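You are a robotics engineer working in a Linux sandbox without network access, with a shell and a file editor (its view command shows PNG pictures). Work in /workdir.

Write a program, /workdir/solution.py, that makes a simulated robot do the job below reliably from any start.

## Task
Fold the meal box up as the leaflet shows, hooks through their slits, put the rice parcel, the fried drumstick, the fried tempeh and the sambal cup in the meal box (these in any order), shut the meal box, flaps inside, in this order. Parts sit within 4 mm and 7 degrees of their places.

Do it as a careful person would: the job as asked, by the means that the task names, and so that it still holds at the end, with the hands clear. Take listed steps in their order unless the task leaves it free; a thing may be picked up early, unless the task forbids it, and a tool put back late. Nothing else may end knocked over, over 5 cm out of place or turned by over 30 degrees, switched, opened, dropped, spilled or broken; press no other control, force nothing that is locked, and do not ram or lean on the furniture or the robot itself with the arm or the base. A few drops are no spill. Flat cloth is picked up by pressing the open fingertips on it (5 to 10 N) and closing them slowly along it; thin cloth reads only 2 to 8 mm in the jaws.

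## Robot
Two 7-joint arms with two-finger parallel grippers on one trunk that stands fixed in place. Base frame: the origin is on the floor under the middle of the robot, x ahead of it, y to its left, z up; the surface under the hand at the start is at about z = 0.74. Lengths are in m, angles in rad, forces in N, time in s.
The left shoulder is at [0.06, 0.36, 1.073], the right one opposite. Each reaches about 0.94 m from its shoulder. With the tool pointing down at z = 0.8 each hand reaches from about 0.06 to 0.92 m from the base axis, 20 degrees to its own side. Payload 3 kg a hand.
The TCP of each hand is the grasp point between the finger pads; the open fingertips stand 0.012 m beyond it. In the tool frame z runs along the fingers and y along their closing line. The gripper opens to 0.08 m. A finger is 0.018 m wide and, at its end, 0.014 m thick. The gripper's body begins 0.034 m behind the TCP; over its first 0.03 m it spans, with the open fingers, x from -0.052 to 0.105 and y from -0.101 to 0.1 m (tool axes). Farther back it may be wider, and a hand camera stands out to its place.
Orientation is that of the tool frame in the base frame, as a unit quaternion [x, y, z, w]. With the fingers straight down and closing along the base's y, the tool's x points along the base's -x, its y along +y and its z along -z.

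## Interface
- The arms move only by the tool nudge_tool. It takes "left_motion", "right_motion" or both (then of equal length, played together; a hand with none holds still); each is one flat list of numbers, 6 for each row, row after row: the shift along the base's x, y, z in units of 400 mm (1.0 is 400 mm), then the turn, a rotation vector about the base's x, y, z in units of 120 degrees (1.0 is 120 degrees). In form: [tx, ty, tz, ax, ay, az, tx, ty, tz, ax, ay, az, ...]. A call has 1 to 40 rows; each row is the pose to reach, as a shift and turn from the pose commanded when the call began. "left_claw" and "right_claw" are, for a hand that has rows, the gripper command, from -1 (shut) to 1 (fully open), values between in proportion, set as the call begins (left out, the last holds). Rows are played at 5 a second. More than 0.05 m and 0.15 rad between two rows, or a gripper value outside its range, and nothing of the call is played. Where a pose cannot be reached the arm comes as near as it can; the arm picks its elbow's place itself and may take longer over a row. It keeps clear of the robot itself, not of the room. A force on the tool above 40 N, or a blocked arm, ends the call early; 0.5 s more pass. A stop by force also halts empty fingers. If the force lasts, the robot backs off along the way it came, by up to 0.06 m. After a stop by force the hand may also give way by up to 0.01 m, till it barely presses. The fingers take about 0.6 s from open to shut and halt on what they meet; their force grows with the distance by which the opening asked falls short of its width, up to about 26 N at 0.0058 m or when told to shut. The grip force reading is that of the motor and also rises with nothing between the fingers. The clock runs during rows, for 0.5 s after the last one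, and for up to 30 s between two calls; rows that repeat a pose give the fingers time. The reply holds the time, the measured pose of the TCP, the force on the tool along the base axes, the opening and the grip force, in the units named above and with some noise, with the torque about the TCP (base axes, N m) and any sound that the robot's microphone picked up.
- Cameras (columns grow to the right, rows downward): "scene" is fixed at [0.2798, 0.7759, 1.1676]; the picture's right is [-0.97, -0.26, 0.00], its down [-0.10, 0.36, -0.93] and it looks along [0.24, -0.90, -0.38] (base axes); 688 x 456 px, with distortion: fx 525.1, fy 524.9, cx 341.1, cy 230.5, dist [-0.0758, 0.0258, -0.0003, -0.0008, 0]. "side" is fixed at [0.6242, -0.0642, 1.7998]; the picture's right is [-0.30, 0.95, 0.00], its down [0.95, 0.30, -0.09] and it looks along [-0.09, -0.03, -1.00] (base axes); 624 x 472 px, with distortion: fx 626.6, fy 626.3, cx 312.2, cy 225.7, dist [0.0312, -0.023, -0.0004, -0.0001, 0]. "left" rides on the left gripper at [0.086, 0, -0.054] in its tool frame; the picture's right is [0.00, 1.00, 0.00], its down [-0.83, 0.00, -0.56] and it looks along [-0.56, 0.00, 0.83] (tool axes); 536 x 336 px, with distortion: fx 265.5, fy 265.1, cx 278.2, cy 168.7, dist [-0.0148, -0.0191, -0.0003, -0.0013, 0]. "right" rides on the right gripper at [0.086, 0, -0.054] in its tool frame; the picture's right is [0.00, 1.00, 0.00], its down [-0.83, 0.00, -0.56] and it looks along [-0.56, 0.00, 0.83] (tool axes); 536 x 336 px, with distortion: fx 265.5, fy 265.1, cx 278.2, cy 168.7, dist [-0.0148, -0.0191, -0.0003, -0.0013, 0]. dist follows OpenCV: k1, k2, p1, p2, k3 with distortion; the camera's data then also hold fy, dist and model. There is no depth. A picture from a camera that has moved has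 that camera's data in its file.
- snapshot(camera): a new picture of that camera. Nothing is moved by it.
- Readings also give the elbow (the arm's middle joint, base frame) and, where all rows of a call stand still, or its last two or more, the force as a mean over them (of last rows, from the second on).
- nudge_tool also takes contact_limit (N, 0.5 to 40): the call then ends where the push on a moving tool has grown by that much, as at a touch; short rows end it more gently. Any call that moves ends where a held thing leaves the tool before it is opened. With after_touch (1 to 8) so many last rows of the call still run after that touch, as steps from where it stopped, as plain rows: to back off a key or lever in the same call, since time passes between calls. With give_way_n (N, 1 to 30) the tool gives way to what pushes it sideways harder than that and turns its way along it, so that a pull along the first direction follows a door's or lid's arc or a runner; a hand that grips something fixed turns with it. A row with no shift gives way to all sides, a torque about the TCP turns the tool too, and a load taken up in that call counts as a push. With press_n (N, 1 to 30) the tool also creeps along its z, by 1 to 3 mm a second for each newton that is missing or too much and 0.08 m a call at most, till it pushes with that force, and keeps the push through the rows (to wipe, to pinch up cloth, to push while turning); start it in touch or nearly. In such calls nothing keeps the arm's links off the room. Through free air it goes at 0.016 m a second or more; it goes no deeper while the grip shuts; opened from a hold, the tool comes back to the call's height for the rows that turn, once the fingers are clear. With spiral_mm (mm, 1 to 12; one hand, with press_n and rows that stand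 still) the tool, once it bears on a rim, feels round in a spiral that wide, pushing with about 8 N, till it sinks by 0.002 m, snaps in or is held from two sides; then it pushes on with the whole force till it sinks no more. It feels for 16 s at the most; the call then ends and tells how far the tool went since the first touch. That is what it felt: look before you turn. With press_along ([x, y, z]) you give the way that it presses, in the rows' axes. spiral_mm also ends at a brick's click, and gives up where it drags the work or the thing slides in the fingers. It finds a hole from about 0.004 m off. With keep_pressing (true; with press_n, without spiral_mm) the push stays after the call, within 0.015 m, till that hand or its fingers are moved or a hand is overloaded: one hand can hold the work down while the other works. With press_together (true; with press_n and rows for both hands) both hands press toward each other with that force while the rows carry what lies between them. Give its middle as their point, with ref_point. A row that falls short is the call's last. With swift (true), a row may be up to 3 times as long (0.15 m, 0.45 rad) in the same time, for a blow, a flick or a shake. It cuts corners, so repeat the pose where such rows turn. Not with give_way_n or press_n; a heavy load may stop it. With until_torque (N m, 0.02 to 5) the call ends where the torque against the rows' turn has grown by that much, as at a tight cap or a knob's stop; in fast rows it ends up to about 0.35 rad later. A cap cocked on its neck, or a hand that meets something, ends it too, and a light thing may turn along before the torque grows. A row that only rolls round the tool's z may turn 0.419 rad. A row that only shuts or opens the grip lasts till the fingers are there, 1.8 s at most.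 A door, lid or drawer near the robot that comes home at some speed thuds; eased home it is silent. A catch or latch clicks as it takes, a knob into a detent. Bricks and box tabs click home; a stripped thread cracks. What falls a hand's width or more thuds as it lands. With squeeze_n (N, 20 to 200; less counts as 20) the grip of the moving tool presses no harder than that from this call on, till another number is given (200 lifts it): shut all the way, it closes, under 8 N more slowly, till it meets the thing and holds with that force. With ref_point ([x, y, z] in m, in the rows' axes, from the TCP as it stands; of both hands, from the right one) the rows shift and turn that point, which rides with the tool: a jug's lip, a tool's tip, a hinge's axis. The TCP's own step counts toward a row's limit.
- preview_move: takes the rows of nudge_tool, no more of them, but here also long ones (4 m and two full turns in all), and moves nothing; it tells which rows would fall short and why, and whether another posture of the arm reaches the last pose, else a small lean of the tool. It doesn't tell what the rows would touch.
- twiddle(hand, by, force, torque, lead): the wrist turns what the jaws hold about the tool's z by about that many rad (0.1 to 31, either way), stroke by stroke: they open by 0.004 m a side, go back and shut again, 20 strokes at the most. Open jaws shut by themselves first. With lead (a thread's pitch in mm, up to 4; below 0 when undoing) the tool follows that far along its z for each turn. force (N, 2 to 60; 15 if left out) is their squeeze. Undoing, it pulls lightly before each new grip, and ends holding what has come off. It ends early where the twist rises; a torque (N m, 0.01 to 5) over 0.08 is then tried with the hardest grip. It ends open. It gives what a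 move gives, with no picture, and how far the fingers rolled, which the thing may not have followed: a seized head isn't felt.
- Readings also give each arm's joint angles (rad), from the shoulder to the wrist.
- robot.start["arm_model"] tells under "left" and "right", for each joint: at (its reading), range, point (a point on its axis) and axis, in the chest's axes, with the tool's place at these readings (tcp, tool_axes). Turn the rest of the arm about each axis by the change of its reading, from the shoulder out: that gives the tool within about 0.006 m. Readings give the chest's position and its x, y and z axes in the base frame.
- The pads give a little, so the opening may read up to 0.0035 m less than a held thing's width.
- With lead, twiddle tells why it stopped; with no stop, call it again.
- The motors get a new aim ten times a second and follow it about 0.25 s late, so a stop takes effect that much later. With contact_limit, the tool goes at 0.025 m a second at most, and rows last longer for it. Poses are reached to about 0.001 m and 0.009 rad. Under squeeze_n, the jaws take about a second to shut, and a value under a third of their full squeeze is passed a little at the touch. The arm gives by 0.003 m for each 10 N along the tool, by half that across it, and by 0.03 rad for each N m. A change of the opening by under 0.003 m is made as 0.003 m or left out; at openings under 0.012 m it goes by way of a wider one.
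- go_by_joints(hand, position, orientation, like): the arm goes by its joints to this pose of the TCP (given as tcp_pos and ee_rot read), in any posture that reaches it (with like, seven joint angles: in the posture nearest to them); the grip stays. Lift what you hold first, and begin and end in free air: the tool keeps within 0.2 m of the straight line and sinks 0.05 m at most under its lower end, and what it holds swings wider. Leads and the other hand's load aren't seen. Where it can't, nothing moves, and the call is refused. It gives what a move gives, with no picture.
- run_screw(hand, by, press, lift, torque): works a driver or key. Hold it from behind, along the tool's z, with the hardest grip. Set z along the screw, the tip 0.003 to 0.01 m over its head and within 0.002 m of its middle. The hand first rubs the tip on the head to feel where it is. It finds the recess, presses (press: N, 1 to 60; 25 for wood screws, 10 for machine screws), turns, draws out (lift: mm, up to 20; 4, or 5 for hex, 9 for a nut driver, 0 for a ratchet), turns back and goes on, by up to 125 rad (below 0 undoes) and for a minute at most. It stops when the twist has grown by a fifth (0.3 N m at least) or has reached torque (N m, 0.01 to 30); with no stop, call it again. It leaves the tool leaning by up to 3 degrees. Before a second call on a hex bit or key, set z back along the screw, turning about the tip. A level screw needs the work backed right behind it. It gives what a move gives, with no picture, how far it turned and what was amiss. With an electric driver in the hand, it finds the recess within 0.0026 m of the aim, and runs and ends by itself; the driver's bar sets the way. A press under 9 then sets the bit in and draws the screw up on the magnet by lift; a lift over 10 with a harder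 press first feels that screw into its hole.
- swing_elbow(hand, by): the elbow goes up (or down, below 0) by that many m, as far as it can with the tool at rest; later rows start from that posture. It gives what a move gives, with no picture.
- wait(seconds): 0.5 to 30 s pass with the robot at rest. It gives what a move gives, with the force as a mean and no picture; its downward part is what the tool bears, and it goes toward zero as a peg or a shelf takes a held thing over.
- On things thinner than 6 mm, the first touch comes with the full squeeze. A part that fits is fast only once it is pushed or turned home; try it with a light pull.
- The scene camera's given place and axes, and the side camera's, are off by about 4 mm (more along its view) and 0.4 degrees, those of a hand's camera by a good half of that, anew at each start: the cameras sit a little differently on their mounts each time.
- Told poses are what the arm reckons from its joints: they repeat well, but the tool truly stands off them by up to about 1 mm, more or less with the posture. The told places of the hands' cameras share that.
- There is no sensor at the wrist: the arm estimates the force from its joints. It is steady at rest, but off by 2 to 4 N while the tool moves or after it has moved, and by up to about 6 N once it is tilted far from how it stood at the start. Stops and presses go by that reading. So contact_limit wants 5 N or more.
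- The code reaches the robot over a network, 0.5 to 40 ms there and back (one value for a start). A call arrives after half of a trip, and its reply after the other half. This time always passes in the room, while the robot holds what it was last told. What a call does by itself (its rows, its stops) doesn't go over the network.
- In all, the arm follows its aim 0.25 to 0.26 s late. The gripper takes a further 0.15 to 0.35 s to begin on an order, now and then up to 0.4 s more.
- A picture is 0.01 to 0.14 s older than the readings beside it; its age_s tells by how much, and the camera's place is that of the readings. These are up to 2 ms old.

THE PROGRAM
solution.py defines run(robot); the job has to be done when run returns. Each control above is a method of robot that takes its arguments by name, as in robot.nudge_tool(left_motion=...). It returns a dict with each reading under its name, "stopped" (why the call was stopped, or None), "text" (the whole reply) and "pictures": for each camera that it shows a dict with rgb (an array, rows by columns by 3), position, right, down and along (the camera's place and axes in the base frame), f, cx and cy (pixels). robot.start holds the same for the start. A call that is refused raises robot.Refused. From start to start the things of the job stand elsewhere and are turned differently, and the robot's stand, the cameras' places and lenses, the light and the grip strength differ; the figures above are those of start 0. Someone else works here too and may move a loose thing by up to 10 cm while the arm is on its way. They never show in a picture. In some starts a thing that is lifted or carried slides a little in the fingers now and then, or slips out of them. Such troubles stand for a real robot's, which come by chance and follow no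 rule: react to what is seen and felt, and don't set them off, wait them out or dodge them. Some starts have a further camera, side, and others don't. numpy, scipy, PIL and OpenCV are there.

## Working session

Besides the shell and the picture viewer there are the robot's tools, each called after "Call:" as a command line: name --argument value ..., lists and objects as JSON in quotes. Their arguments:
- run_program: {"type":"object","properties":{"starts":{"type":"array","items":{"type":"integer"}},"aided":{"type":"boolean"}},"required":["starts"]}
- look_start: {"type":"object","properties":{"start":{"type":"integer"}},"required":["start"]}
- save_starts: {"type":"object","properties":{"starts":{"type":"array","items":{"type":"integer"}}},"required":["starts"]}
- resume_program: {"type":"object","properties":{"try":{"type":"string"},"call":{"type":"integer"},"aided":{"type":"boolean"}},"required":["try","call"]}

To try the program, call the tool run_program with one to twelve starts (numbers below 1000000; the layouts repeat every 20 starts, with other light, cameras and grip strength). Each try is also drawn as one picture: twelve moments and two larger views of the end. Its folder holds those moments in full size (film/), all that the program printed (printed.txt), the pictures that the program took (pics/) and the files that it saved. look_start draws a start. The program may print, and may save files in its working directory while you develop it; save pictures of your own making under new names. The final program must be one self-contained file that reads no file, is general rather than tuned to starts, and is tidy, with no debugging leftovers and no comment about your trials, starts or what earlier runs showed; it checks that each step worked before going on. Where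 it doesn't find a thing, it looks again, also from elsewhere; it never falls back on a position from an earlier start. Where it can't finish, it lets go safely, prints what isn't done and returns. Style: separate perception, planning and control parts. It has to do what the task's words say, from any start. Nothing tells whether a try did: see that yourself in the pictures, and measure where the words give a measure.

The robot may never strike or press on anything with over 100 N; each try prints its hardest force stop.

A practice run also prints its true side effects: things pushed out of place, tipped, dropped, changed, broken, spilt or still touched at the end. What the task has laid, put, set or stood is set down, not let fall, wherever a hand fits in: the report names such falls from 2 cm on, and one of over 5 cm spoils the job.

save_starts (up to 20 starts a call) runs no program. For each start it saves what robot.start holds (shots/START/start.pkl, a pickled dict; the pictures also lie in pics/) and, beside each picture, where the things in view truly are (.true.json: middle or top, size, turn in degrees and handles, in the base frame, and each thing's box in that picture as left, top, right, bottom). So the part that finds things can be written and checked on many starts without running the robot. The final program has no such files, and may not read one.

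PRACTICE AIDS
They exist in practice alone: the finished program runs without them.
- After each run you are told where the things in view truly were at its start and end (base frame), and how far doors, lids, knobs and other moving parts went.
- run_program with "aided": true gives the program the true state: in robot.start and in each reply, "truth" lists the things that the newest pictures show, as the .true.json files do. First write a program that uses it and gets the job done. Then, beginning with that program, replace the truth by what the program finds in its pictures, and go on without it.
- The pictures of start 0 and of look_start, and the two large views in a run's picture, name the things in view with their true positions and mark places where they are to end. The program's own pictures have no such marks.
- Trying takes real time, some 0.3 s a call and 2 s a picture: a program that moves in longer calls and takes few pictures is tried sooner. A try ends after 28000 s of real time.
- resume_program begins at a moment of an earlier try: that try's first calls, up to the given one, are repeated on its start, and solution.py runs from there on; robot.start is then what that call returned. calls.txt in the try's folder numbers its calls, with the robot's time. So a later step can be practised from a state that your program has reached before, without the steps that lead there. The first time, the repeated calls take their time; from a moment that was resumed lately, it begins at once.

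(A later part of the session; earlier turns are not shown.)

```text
truly, at the start (base frame, m): meal box middle [0.545, -0.189, 0.741], turned -41.0 degrees; rice parcel middle [0.455, -0.44, 0.76], turned 71.0 degrees; meal box inside top [0.545, -0.189, 0.741], turned -41.0 degrees; fried drumstick middle [0.539, 0.202, 0.759], turned -50.0 degrees; fried tempeh middle [0.473, 0.138, 0.753], turned -64.0 degrees; sambal cup middle [0.547, -0.464, 0.757], turned 75.0 degrees; pink tray middle [0.494, -0.45, 0.746], turned 75.0 degrees; meal box front right corner tab middle [0.57, -0.325, 0.741], turned to 0.0 degrees (shut 90.0, open 0.0); meal box front right hook middle [0.596, -0.335, 0.741], turned to 0.0 degrees (shut 90.0, open 0.0); meal box front wall middle [0.488, -0.254, 0.741], turned to -0.0 degrees (shut 90.0, open 0.0); meal box right wall middle [0.633, -0.266, 0.741], turned to 0.0 degrees (shut 90.0, open 0.0); meal box back right hook middle [0.697, -0.221, 0.741], turned to 0.0 degrees (shut 90.0, open 0.0); meal box front left corner tab middle [0.407, -0.181, 0.741], turned to 0.0 degrees (shut 90.0, open 0.0); meal box back right corner tab middle [0.683, -0.197, 0.741], turned to 0.0 degrees (shut 90.0, open 0.0); meal box back left hook middle [0.494, -0.042, 0.741], turned to 0.0 degrees (shut 90.0, open 0.0); meal box back left corner tab middle [0.52, -0.053, 0.741], turned to 0.0 degrees (shut 90.0, open 0.0)
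truly, at the end (base frame, m): meal box middle [0.457, -0.136, 0.741], turned -90.0 degrees; fried drumstick middle [0.463, -0.083, 0.756], turned 82.0 degrees; meal box right lid wing middle [0.46, -0.222, 0.789], turned to 87.9 degrees (shut 90.0, open 0.0); meal box left lid wing middle [0.459, -0.05, 0.789], turned to 88.3 degrees (shut 90.0, open 0.0); meal box right wall middle [0.458, -0.224, 0.77], turned to 90.4 degrees (shut 90.0, open 0.0); meal box left wall middle [0.457, -0.048, 0.77], turned to 90.6 degrees (shut 90.0, open 0.0); meal box back right corner tab middle [0.498, -0.226, 0.768], turned to 89.9 degrees (shut 90.0, open 0.0); meal box front right corner tab middle [0.418, -0.227, 0.768], turned to 90.0 degrees (shut 90.0, open 0.0); meal box front left corner tab middle [0.417, -0.046, 0.768], turned to 90.2 degrees (shut 90.0, open 0.0); meal box back left corner tab middle [0.497, -0.046, 0.768], turned to 90.5 degrees (shut 90.0, open 0.0); meal box lid middle [0.459, -0.136, 0.799], turned to 89.7 degrees (shut 90.0, open 0.0); meal box tuck flap middle [0.401, -0.136, 0.787], turned to 88.3 degrees (shut 90.0, open 0.0); meal box back wall middle [0.516, -0.136, 0.769], turned to 89.2 degrees (shut 90.0, open 0.0); meal box front wall middle [0.399, -0.136, 0.769], turned to 89.8 degrees (shut 90.0, open 0.0); pink tray middle [0.494, -0.45, 0.746], turned 76.0 degrees; yellow tray middle [0.526, 0.176, 0.746], turned -58.0 degrees
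truly, parts that move: meal box front right corner tab turns from 90 (shut) to 0 (open) degrees: 0 at the start, -0.2 to 90.7 on the way, 90 at the end; meal box front right hook turns from 90 (shut) to 0 (open) degrees: 0 at the start, -0.5 to 172 on the way, 88.3 at the end; meal box front wall turns from 90 (shut) to 0 (open) degrees: -0 at the start, -0 to 90.5 on the way, 89.8 at the end; meal box right wall turns from 90 (shut) to 0 (open) degrees: 0 at the start, 0 to 167.9 on the way, 90.4 at the end; meal box back right hook turns from 90 (shut) to 0 (open) degrees: 0 at the start, -0.2 to 172 on the way, 87.8 at the end; meal box front left corner tab turns from 90 (shut) to 0 (open) degrees: 0 at the start, -0.2 to 90.8 on the way, 90.2 at the end; meal box back right corner tab turns from 90 (shut) to 0 (open) degrees: 0 at the start, -0.2 to 122.2 on the way, 89.9 at the end; meal box back left hook turns from 90 (shut) to 0 (open) degrees: 0 at the start, -0.1 to 172 on the way, 88.7 at the end
Setback in trying to slide the blank to the table's edge: a move was stopped in row 34 (right hand): the force on the tool passed its limit at 40 N (the readings are from after the stop); the commanded pose is now the measured one
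Setback in trying to slide the blank to the table's edge: a move was stopped in row 24 (right hand): the force on the tool passed its limit at 40 N (the readings are from after the stop); the commanded pose is now the measured one
The meal box is folded, filled and shut.

start 133: the program ran to its end; ended at 906 s after 533 calls; force stops 1, the hardest at 40 N; side effects: none; picture: runs/057_start133/film.png
truly, at the start (base frame, m): meal box middle [0.528, -0.153, 0.741], turned -51.0 degrees; rice parcel middle [0.61, -0.501, 0.76], turned -70.0 degrees; meal box inside top [0.528, -0.153, 0.741], turned -51.0 degrees; fried drumstick middle [0.555, 0.211, 0.759], turned 8.0 degrees; fried tempeh middle [0.574, 0.122, 0.753], turned -6.0 degrees; sambal cup middle [0.523, -0.539, 0.757], turned -66.0 degrees; meal box back left hook middle [0.501, 0.0, 0.741], turned to 0.0 degrees (shut 90.0, open 0.0); meal box back left corner tab middle [0.525, -0.015, 0.741], turned to 0.0 degrees (shut 90.0, open 0.0); meal box left wall middle [0.454, -0.062, 0.741], turned to 0.0 degrees (shut 90.0, open 0.0); meal box left lid wing middle [0.601, 0.03, 0.741], turned to 0.0 degrees (shut 90.0, open 0.0); meal box front right corner tab middle [0.53, -0.292, 0.741], turned to 0.0 degrees (shut 90.0, open 0.0); meal box front wall middle [0.461, -0.208, 0.741], turned to -0.0 degrees (shut 90.0, open 0.0); meal box front right hook middle [0.554, -0.306, 0.741], turned to 0.0 degrees (shut 90.0, open 0.0); yellow tray middle [0.569, 0.187, 0.746], turned 0.0 degrees; meal box front left hook middle [0.383, -0.097, 0.741], turned to 0.0 degrees (shut 90.0, open 0.0); meal box back wall middle [0.595, -0.098, 0.741], turned to -0.0 degrees (shut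 90.0, open 0.0)
truly, at the end (base frame, m): meal box middle [0.514, -0.118, 0.741], turned -93.0 degrees; meal box right lid wing middle [0.512, -0.204, 0.788], turned to 87.4 degrees (shut 90.0, open 0.0); meal box left lid wing middle [0.521, -0.032, 0.788], turned to 87.9 degrees (shut 90.0, open 0.0); meal box right wall middle [0.509, -0.206, 0.77], turned to 90.1 degrees (shut 90.0, open 0.0); meal box left wall middle [0.519, -0.03, 0.77], turned to 90.4 degrees (shut 90.0, open 0.0); meal box back right corner tab middle [0.549, -0.21, 0.768], turned to 89.7 degrees (shut 90.0, open 0.0); meal box back left corner tab middle [0.559, -0.03, 0.768], turned to 90.3 degrees (shut 90.0, open 0.0); meal box front right corner tab middle [0.469, -0.206, 0.768], turned to 89.8 degrees (shut 90.0, open 0.0); meal box front left corner tab middle [0.479, -0.026, 0.768], turned to 90.0 degrees (shut 90.0, open 0.0); meal box back left hook middle [0.537, -0.034, 0.76], turned to 88.0 degrees (shut 90.0, open 0.0); meal box lid middle [0.516, -0.118, 0.798], turned to 91.8 degrees (shut 90.0, open 0.0); meal box tuck flap middle [0.458, -0.115, 0.784], turned to 84.6 degrees (shut 90.0, open 0.0); meal box back wall middle [0.573, -0.121, 0.769], turned to 88.6 degrees (shut 90.0, open 0.0); yellow tray middle [0.569, 0.187, 0.746], turned 0.0 degrees; meal box front wall middle [0.455, -0.115, 0.769], turned to 88.7 degrees (shut 90.0, open 0.0); pink tray middle [0.573, -0.517, 0.746], turned -66.0 degrees
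truly, parts that move: meal box back left hook turns from 90 (shut) to 0 (open) degrees: 0 at the start, -0.1 to 172 on the way, 88 at the end; meal box back left corner tab turns from 90 (shut) to 0 (open) degrees: 0 at the start, -0.2 to 125.7 on the way, 90.3 at the end; meal box left wall turns from 90 (shut) to 0 (open) degrees: 0 at the start, 0 to 168.2 on the way, 90.4 at the end; meal box left lid wing turns from 90 (shut) to 0 (open) degrees: 0 at the start, -0.3 to 102.6 on the way, 87.9 at the end; meal box front right corner tab turns from 90 (shut) to 0 (open) degrees: 0 at the start, -0.2 to 90.7 on the way, 89.8 at the end; meal box front wall turns from 90 (shut) to 0 (open) degrees: -0 at the start, -0 to 90.1 on the way, 88.7 at the end; meal box front right hook turns from 90 (shut) to 0 (open) degrees: 0 at the start, -0.2 to 172 on the way, 87.5 at the end; meal box front left hook turns from 90 (shut) to 0 (open) degrees: 0 at the start, -0.2 to 172 on the way, 88.6 at the end
Setback in trying to slide the blank to the table's edge: a move was stopped in row 12 (right hand): the force on the tool passed its limit at 40 N (the readings are from after the stop); the commanded pose is now the measured one
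Setback in carrying the sambal cup: a move was stopped in row 5 (right hand): the held thing left the tool; the commanded pose is now the measured one
The meal box is folded, filled and shut.

start 135: the program ran to its end; ended at 730 s after 409 calls; force stops 0; side effects: meal box on the floor; picture: runs/057_start135/film.png
truly, at the start (base frame, m): meal box middle [0.553, -0.203, 0.741], turned -106.0 degrees; rice parcel middle [0.658, -0.466, 0.76], turned 67.0 degrees; meal box inside top [0.553, -0.203, 0.741], turned -106.0 degrees; fried drumstick middle [0.722, 0.155, 0.759], turned -38.0 degrees; fried tempeh middle [0.671, 0.079, 0.753], turned -52.0 degrees; sambal cup middle [0.748, -0.497, 0.757], turned 71.0 degrees; yellow tray middle [0.714, 0.127, 0.746], turned -46.0 degrees; meal box front left hook middle [0.519, -0.052, 0.741], turned to 0.0 degrees (shut 90.0, open 0.0); meal box front left corner tab middle [0.502, -0.074, 0.741], turned to 0.0 degrees (shut 90.0, open 0.0); meal box left wall middle [0.587, -0.091, 0.741], turned to 0.0 degrees (shut 90.0, open 0.0); meal box back left hook middle [0.665, -0.095, 0.741], turned to 0.0 degrees (shut 90.0, open 0.0); meal box back left corner tab middle [0.666, -0.123, 0.741], turned to 0.0 degrees (shut 90.0, open 0.0); meal box front wall middle [0.47, -0.179, 0.741], turned to -0.0 degrees (shut 90.0, open 0.0); meal box left lid wing middle [0.746, -0.16, 0.741], turned to 0.0 degrees (shut 90.0, open 0.0); meal box back wall middle [0.637, -0.228, 0.741], turned to -0.0 degrees (shut 90.0, open 0.0)
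truly, at the end (base frame, m): rice parcel middle [0.658, -0.466, 0.76], turned 67.0 degrees; fried drumstick middle [0.722, 0.155, 0.759], turned -38.0 degrees; fried tempeh middle [0.671, 0.079, 0.753], turned -52.0 degrees; sambal cup middle [0.748, -0.497, 0.757], turned 71.0 degrees
truly, parts that move: meal box front left hook turns from 90 (shut) to 0 (open) degrees: 0 at the start, -0.2 to 172 on the way, 91.4 at the end; meal box front left corner tab turns from 90 (shut) to 0 (open) degrees: 0 at the start, -0.2 to 90.7 on the way, 90.2 at the end; meal box left wall turns from 90 (shut) to 0 (open) degrees: 0 at the start, -0.5 to 168.5 on the way, 91.4 at the end; meal box back left hook turns from 90 (shut) to 0 (open) degrees: 0 at the start, -0.4 to 172 on the way, 88.5 at the end; meal box back left corner tab turns from 90 (shut) to 0 (open) degrees: 0 at the start, -0.2 to 122 on the way, 59.8 at the end; meal box front wall turns from 90 (shut) to 0 (open) degrees: -0 at the start, -0 to 90.5 on the way, 89.9 at the end; meal box left lid wing turns from 90 (shut) to 0 (open) degrees: 0 at the start, 0 to 66.5 on the way, 30.2 at the end; meal box back wall turns from 90 (shut) to 0 (open) degrees: -0 at the start, -4 to 0.6 on the way, -2.7 at the end
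Setback in trying to hook in the four corners: the box is not to be seen
Setback in trying to hook in the four corners: the box is nowhere to be seen
Setback in trying to hook in the four corners: the box is nowhere to be seen
Setback in trying to hook in the four corners: the box is nowhere to be seen
Setback in trying to hook in the four corners: the box is nowhere to be seen
Setback in trying to hook in the four corners: the box is nowhere to be seen
Not done: hook in the four corners; turn the box round; put the rice parcel in the box; put the fried tempeh in the box; put the fried drumstick in the box; put the sambal cup in the box; hook in any corner that has come loose; crease the tuck flap; bend the lid forward; shut the lid with its flaps inside

start 139: the program ran to its end; ended at 987 s after 582 calls; force stops 0; side effects: none; picture: runs/057_start139/film.png
truly, at the start (base frame, m): meal box middle [0.587, 0.01, 0.741], turned -104.0 degrees; rice parcel middle [0.615, -0.447, 0.76], turned -138.0 degrees; meal box inside top [0.587, 0.01, 0.741], turned -104.0 degrees; fried drumstick middle [0.546, 0.283, 0.759], turned 61.0 degrees; fried tempeh middle [0.63, 0.246, 0.753], turned 47.0 degrees; sambal cup middle [0.547, -0.381, 0.757], turned -134.0 degrees; meal box front left hook middle [0.546, 0.16, 0.741], turned to 0.0 degrees (shut 90.0, open 0.0); meal box front left corner tab middle [0.53, 0.136, 0.741], turned to 0.0 degrees (shut 90.0, open 0.0); yellow tray middle [0.575, 0.281, 0.746], turned 53.0 degrees; meal box left wall middle [0.615, 0.124, 0.741], turned to 0.0 degrees (shut 90.0, open 0.0); meal box front wall middle [0.503, 0.031, 0.741], turned to -0.0 degrees (shut 90.0, open 0.0); meal box back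 left hook middle [0.694, 0.123, 0.741], turned to 0.0 degrees (shut 90.0, open 0.0); meal box back left corner tab middle [0.696, 0.095, 0.741], turned to 0.0 degrees (shut 90.0, open 0.0); meal box right wall middle [0.559, -0.104, 0.741], turned to 0.0 degrees (shut 90.0, open 0.0); meal box front right hook middle [0.48, -0.103, 0.741], turned to 0.0 degrees (shut 90.0, open 0.0); meal box back right hook middle [0.628, -0.14, 0.741], turned to 0.0 degrees (shut 90.0, open 0.0)
truly, at the end (base frame, m): meal box middle [0.54, -0.03, 0.741], turned -95.0 degrees; rice parcel middle [0.554, -0.082, 0.757], turned -101.0 degrees; fried drumstick middle [0.546, 0.022, 0.756], turned 69.0 degrees; meal box right lid wing middle [0.535, -0.116, 0.813], turned to 88.1 degrees (shut 90.0, open 0.0); meal box left lid wing middle [0.551, 0.056, 0.813], turned to 86.7 degrees (shut 90.0, open 0.0); meal box tuck flap middle [0.485, -0.025, 0.854], turned to -15.3 degrees (shut 90.0, open 0.0); meal box right wall middle [0.532, -0.117, 0.77], turned to 90.3 degrees (shut 90.0, open 0.0); meal box left wall middle [0.547, 0.058, 0.77], turned to 89.8 degrees (shut 90.0, open 0.0); meal box lid middle [0.547, -0.03, 0.822], turned to 67.0 degrees (shut 90.0, open 0.0); meal box back right corner tab middle [0.571, -0.123, 0.768], turned to 90.2 degrees (shut 90.0, open 0.0); meal box front left corner tab middle [0.507, 0.064, 0.768], turned to 89.4 degrees (shut 90.0, open 0.0); meal box front right corner tab middle [0.491, -0.116, 0.768], turned to 89.5 degrees (shut 90.0, open 0.0); meal box back left corner tab middle [0.588, 0.057, 0.768], turned to 90.1 degrees (shut 90.0, open 0.0); meal box back wall middle [0.598, -0.035, 0.769], turned to 88.6 degrees (shut 90.0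, open 0.0); meal box front wall middle [0.481, -0.024, 0.769], turned to 88.5 degrees (shut 90.0, open 0.0); yellow tray middle [0.575, 0.281, 0.746], turned 53.0 degrees
truly, parts that move: meal box front left hook turns from 90 (shut) to 0 (open) degrees: 0 at the start, -0.2 to 172 on the way, 87.7 at the end; meal box front left corner tab turns from 90 (shut) to 0 (open) degrees: 0 at the start, -0.2 to 90.8 on the way, 89.4 at the end; meal box left wall turns from 90 (shut) to 0 (open) degrees: 0 at the start, 0 to 168.5 on the way, 89.8 at the end; meal box front wall turns from 90 (shut) to 0 (open) degrees: -0 at the start, -0 to 88.6 on the way, 88.5 at the end; meal box back left hook turns from 90 (shut) to 0 (open) degrees: 0 at the start, -0.3 to 172 on the way, 89 at the end; meal box back left corner tab turns from 90 (shut) to 0 (open) degrees: 0 at the start, -0.2 to 124.8 on the way, 90.1 at the end; meal box right wall turns from 90 (shut) to 0 (open) degrees: 0 at the start, 0 to 168.2 on the way, 90.3 at the end; meal box front right hook turns from 90 (shut) to 0 (open) degrees: 0 at the start, -0.2 to 172 on the way, 87.8 at the end
Not done: shut the lid with its flaps inside
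```

```bash
cd /workdir && dev/S 12 | awk '/^#/{n=0} {if(n++<9 || /END|worst/) print}'
```

```text
17:22
# 057_start120
   22 == 22 shut the lid with its flaps inside RETRY 756.0
   22 == 22 shut the lid with its flaps inside RETRY 771.6
   22 == 22 shut the lid with its flaps inside RETRY 812.1
   22 == 22 shut the lid with its flaps inside RETRY 839.9
   22 == 22 shut the lid with its flaps inside RETRY 867.5
   22 END 905.1 LID=67 TF=-16.4 RW=90.3 RWG=88.2 BW=88.5 BRT=90 BRH=84.2 FRT=89.4 FRH=87.5 LW=89.5 LWG=86.1 FW=89.6 
   worst [(3.2, '107'), (3.1, '105'), (2.9, '56'), (2.8, '69')] amin (0.42, '56')
# 057_start121
   6 SETBACK a move was stopped in row 5 (right hand): the force on the tool passed its limit at 40 N (the readings
   6 == 6 fold the back right hook RETRY 206.6
   13 SETBACK the wall slipped off the fingers
   13 SETBACK the wall slipped off the fingers
   13 == 13 hook in the four corners RETRY 479.7
   13 SETBACK a move was stopped in row 17 (left hand): the force on the tool passed its limit at 44 N (the readings
   13 SETBACK the box is nowhere to be seen
   13 SETBACK the box is nowhere to be seen
   13 END 695.0 LID=-0.4 TF=-0 RW=91.7 RWG=33.6 BW=22.6 BRT=60.7 BRH=88.1 FRT=90.5 FRH=87.7 LW=91.4 LWG=34.6 FW=90.4
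   worst [(2.3, '21'), (1.9, '16'), (1.7, '42'), (1.4, '37')] amin (0.68, '21')
# 057_start123
   22 == 22 shut the lid with its flaps inside RETRY 746.6
   22 == 22 shut the lid with its flaps inside RETRY 761.8
   22 == 22 shut the lid with its flaps inside RETRY 805.4
   22 == 22 shut the lid with its flaps inside RETRY 833.5
   22 == 22 shut the lid with its flaps inside RETRY 862.0
   22 END 896.2 LID=62.6 TF=-17.8 RW=90.4 RWG=88.3 BW=88.5 BRT=89.9 BRH=87.5 FRT=89.5 FRH=87.8 LW=90.7 LWG=89.1 FW=8
   worst [(2.4, '103'), (2.3, '105'), (2.2, '70'), (2.1, '107')] amin (0.52, '79')
# 057_start124
   6 == 6 fold the back right hook RETRY 229.3
   6 == 6 fold the back right hook RETRY 240.9
   6 == 6 fold the back right hook RETRY 252.6
   6 END 276.2 LID=-0.1 TF=-0 RW=90.9 RWG=0 BW=0 BRT=0.3 BRH=-0 FRT=0.2 FRH=-0 LW=91.6 LWG=0 FW=0.2 BLT=0 BLH=0.3 F
   worst [(2.3, '19'), (1.6, '20'), (1.5, '17'), (1.4, '26')] amin (0.72, '21')
# 057_start127
   22 END 804.4 LID=91.4 TF=85.1 RW=90.6 RWG=88.3 BW=88.9 BRT=90.4 BRH=88.2 FRT=90 FRH=88.1 LW=90.7 LWG=88.5 FW=88.5
   worst [(2.6, '70'), (2.5, '79'), (2.5, '59'), (2.4, '94')] amin (0.51, '79')
# 057_start128
   22 == 22 shut the lid with its flaps inside RETRY 798.6
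   22 SETBACK a move was stopped in row 12 (left hand): the force on the tool passed its limit at 41 N (the readings
   22 == 22 shut the lid with its flaps inside RETRY 829.4
   22    !! left hand out of reach, approached as far as the arm can: row 39 (row 39: the arm is stretched; short by
   22 SHORT [(1, array([-18.8,  17.7, 173.8]), array([-19. ,  23.3, 153.1]), [0.279, 1.325, 0.436, 0.492, 0.119, 2.0
   22 SETBACK an arm fell short of its pose
   22    !! left hand out of reach, approached as far as the arm can: row 1 (row 1: the arm is stretched; short by 0
   22 SHORT [(1, array([-25.9,  61.7, 260. ]), array([-19.9,  23.3, 154. ]), [0.274, 1.312, 0.436, 0.513, 0.12, 2.08
   22 END 980.0 LID=40.3 TF=24.2 RW=89.6 RWG=61.4 BW=90.1 BRT=90 BRH=88.5 FRT=89.8 FRH=88 LW=90.7 LWG=59.5 FW=90.5 B
   worst [(2.7, '48'), (2.5, '54'), (2.5, '50'), (2.4, '52')] amin (0.41, '115')
# 057_start129
   22 END 767.5 LID=91.2 TF=85.6 RW=90.5 RWG=88.1 BW=88.6 BRT=90.4 BRH=88.2 FRT=90 FRH=87.9 LW=90.5 LWG=88.1 FW=89.2
   worst [(3.0, '48'), (2.5, '54'), (2.5, '52'), (2.4, '50')] amin (0.52, '81')
# 057_start130
   22 END 795.8 LID=88.7 TF=90.3 RW=90.6 RWG=88.4 BW=90.2 BRT=90.4 BRH=83.6 FRT=90 FRH=87.7 LW=90.1 LWG=87.4 FW=89.8
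   worst [(2.5, '51'), (2.3, '86'), (2.3, '57'), (2.2, '55')] amin (0.47, '84')
# 057_start131
   1 SETBACK a move was stopped in row 34 (right hand): the force on the tool passed its limit at 40 N (the reading
   1 SETBACK a move was stopped in row 24 (right hand): the force on the tool passed its limit at 40 N (the reading
   22 END 868.2 LID=89.7 TF=88.3 RW=90.4 RWG=87.9 BW=89.2 BRT=89.9 BRH=87.8 FRT=90 FRH=88.3 LW=90.6 LWG=88.3 FW=89.8
   worst [(1.7, '71'), (1.6, '78'), (1.6, '69'), (1.6, '67')] amin (0.59, '54')
# 057_start133
   1 SETBACK a move was stopped in row 12 (right hand): the force on the tool passed its limit at 40 N (the reading
   5 == 5 fold the front right hook RETRY 238.9
   18 SETBACK a move was stopped in row 5 (right hand): the held thing left the tool; the commanded pose is now the 
   18 == 18 put the sambal cup in the box RETRY 740.8
   22 == 22 shut the lid with its flaps inside RETRY 865.2
   22 END 906.5 LID=91.8 TF=84.6 RW=90.1 RWG=87.4 BW=88.6 BRT=89.7 BRH=88 FRT=89.8 FRH=87.5 LW=90.4 LWG=87.9 FW=88.7
   worst [(2.1, '87'), (2.1, '74'), (2.1, '61'), (2.1, '59')] amin (0.46, '92')
# 057_start135
   6 == 6 fold the back right hook RETRY 221.2
   13 == 13 hook in the four corners RETRY 480.1
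   13 == 13 hook in the four corners RETRY 512.4
   13    !! heard: thud, thud
   13 SETBACK the box is not to be seen
   13 SETBACK the box is nowhere to be seen
   13 SETBACK the box is nowhere to be seen
   13 SETBACK the box is nowhere to be seen
   13 END 729.9 LID=-1.6 TF=-0 RW=93 RWG=32.2 BW=-2.7 BRT=60 BRH=87.8 FRT=90.1 FRH=87.4 LW=91.4 LWG=30.2 FW=89.9 BLT
   worst [(1.4, '24'), (1.4, '23'), (1.2, '45'), (1.1, '22')] amin (0.71, '37')
# 057_start139
   22 == 22 shut the lid with its flaps inside RETRY 817.7
   22 == 22 shut the lid with its flaps inside RETRY 851.5
   22 == 22 shut the lid with its flaps inside RETRY 879.4
   22 == 22 shut the lid with its flaps inside RETRY 911.0
   22 == 22 shut the lid with its flaps inside RETRY 950.1
   22 END 987.0 LID=67 TF=-15.3 RW=90.3 RWG=88.1 BW=88.6 BRT=90.2 BRH=87.8 FRT=89.5 FRH=87.8 LW=89.8 LWG=86.7 FW=88.
   worst [(2.9, '114'), (2.9, '106'), (2.8, '112'), (2.8, '104')] amin (0.44, '84')
```

```bash
cd /workdir && wc -l dev/*.py && ls runs | tail -20
```

```text
    38 dev/clear.py
   119 dev/ctl.py
    86 dev/dbg.py
    30 dev/fake.py
   166 dev/geo.py
   719 dev/job.py
    28 dev/kin.py
    81 dev/ksim.py
    24 dev/mk.py
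   312 dev/plan.py
   421 dev/see.py
     2 dev/sub.py
    23 dev/util.py
    37 dev/vt.py
    40 dev/x1.py
    15 dev/x10.py
     6 dev/x11.py
    11 dev/x2.py
    33 dev/x3.py
     7 dev/x4.py
     8 dev/x5.py
    20 dev/x6.py
    13 dev/x7.py
    31 dev/x8.py
    13 dev/x9.py
  2283 total
052_start11
053_start12
053_start15
053_start2
053_start6
054_start6
055_start2
056_start2
057_start120
057_start121
057_start123
057_start124
057_start127
057_start128
057_start129
057_start130
057_start131
057_start133
057_start135
057_start139
```

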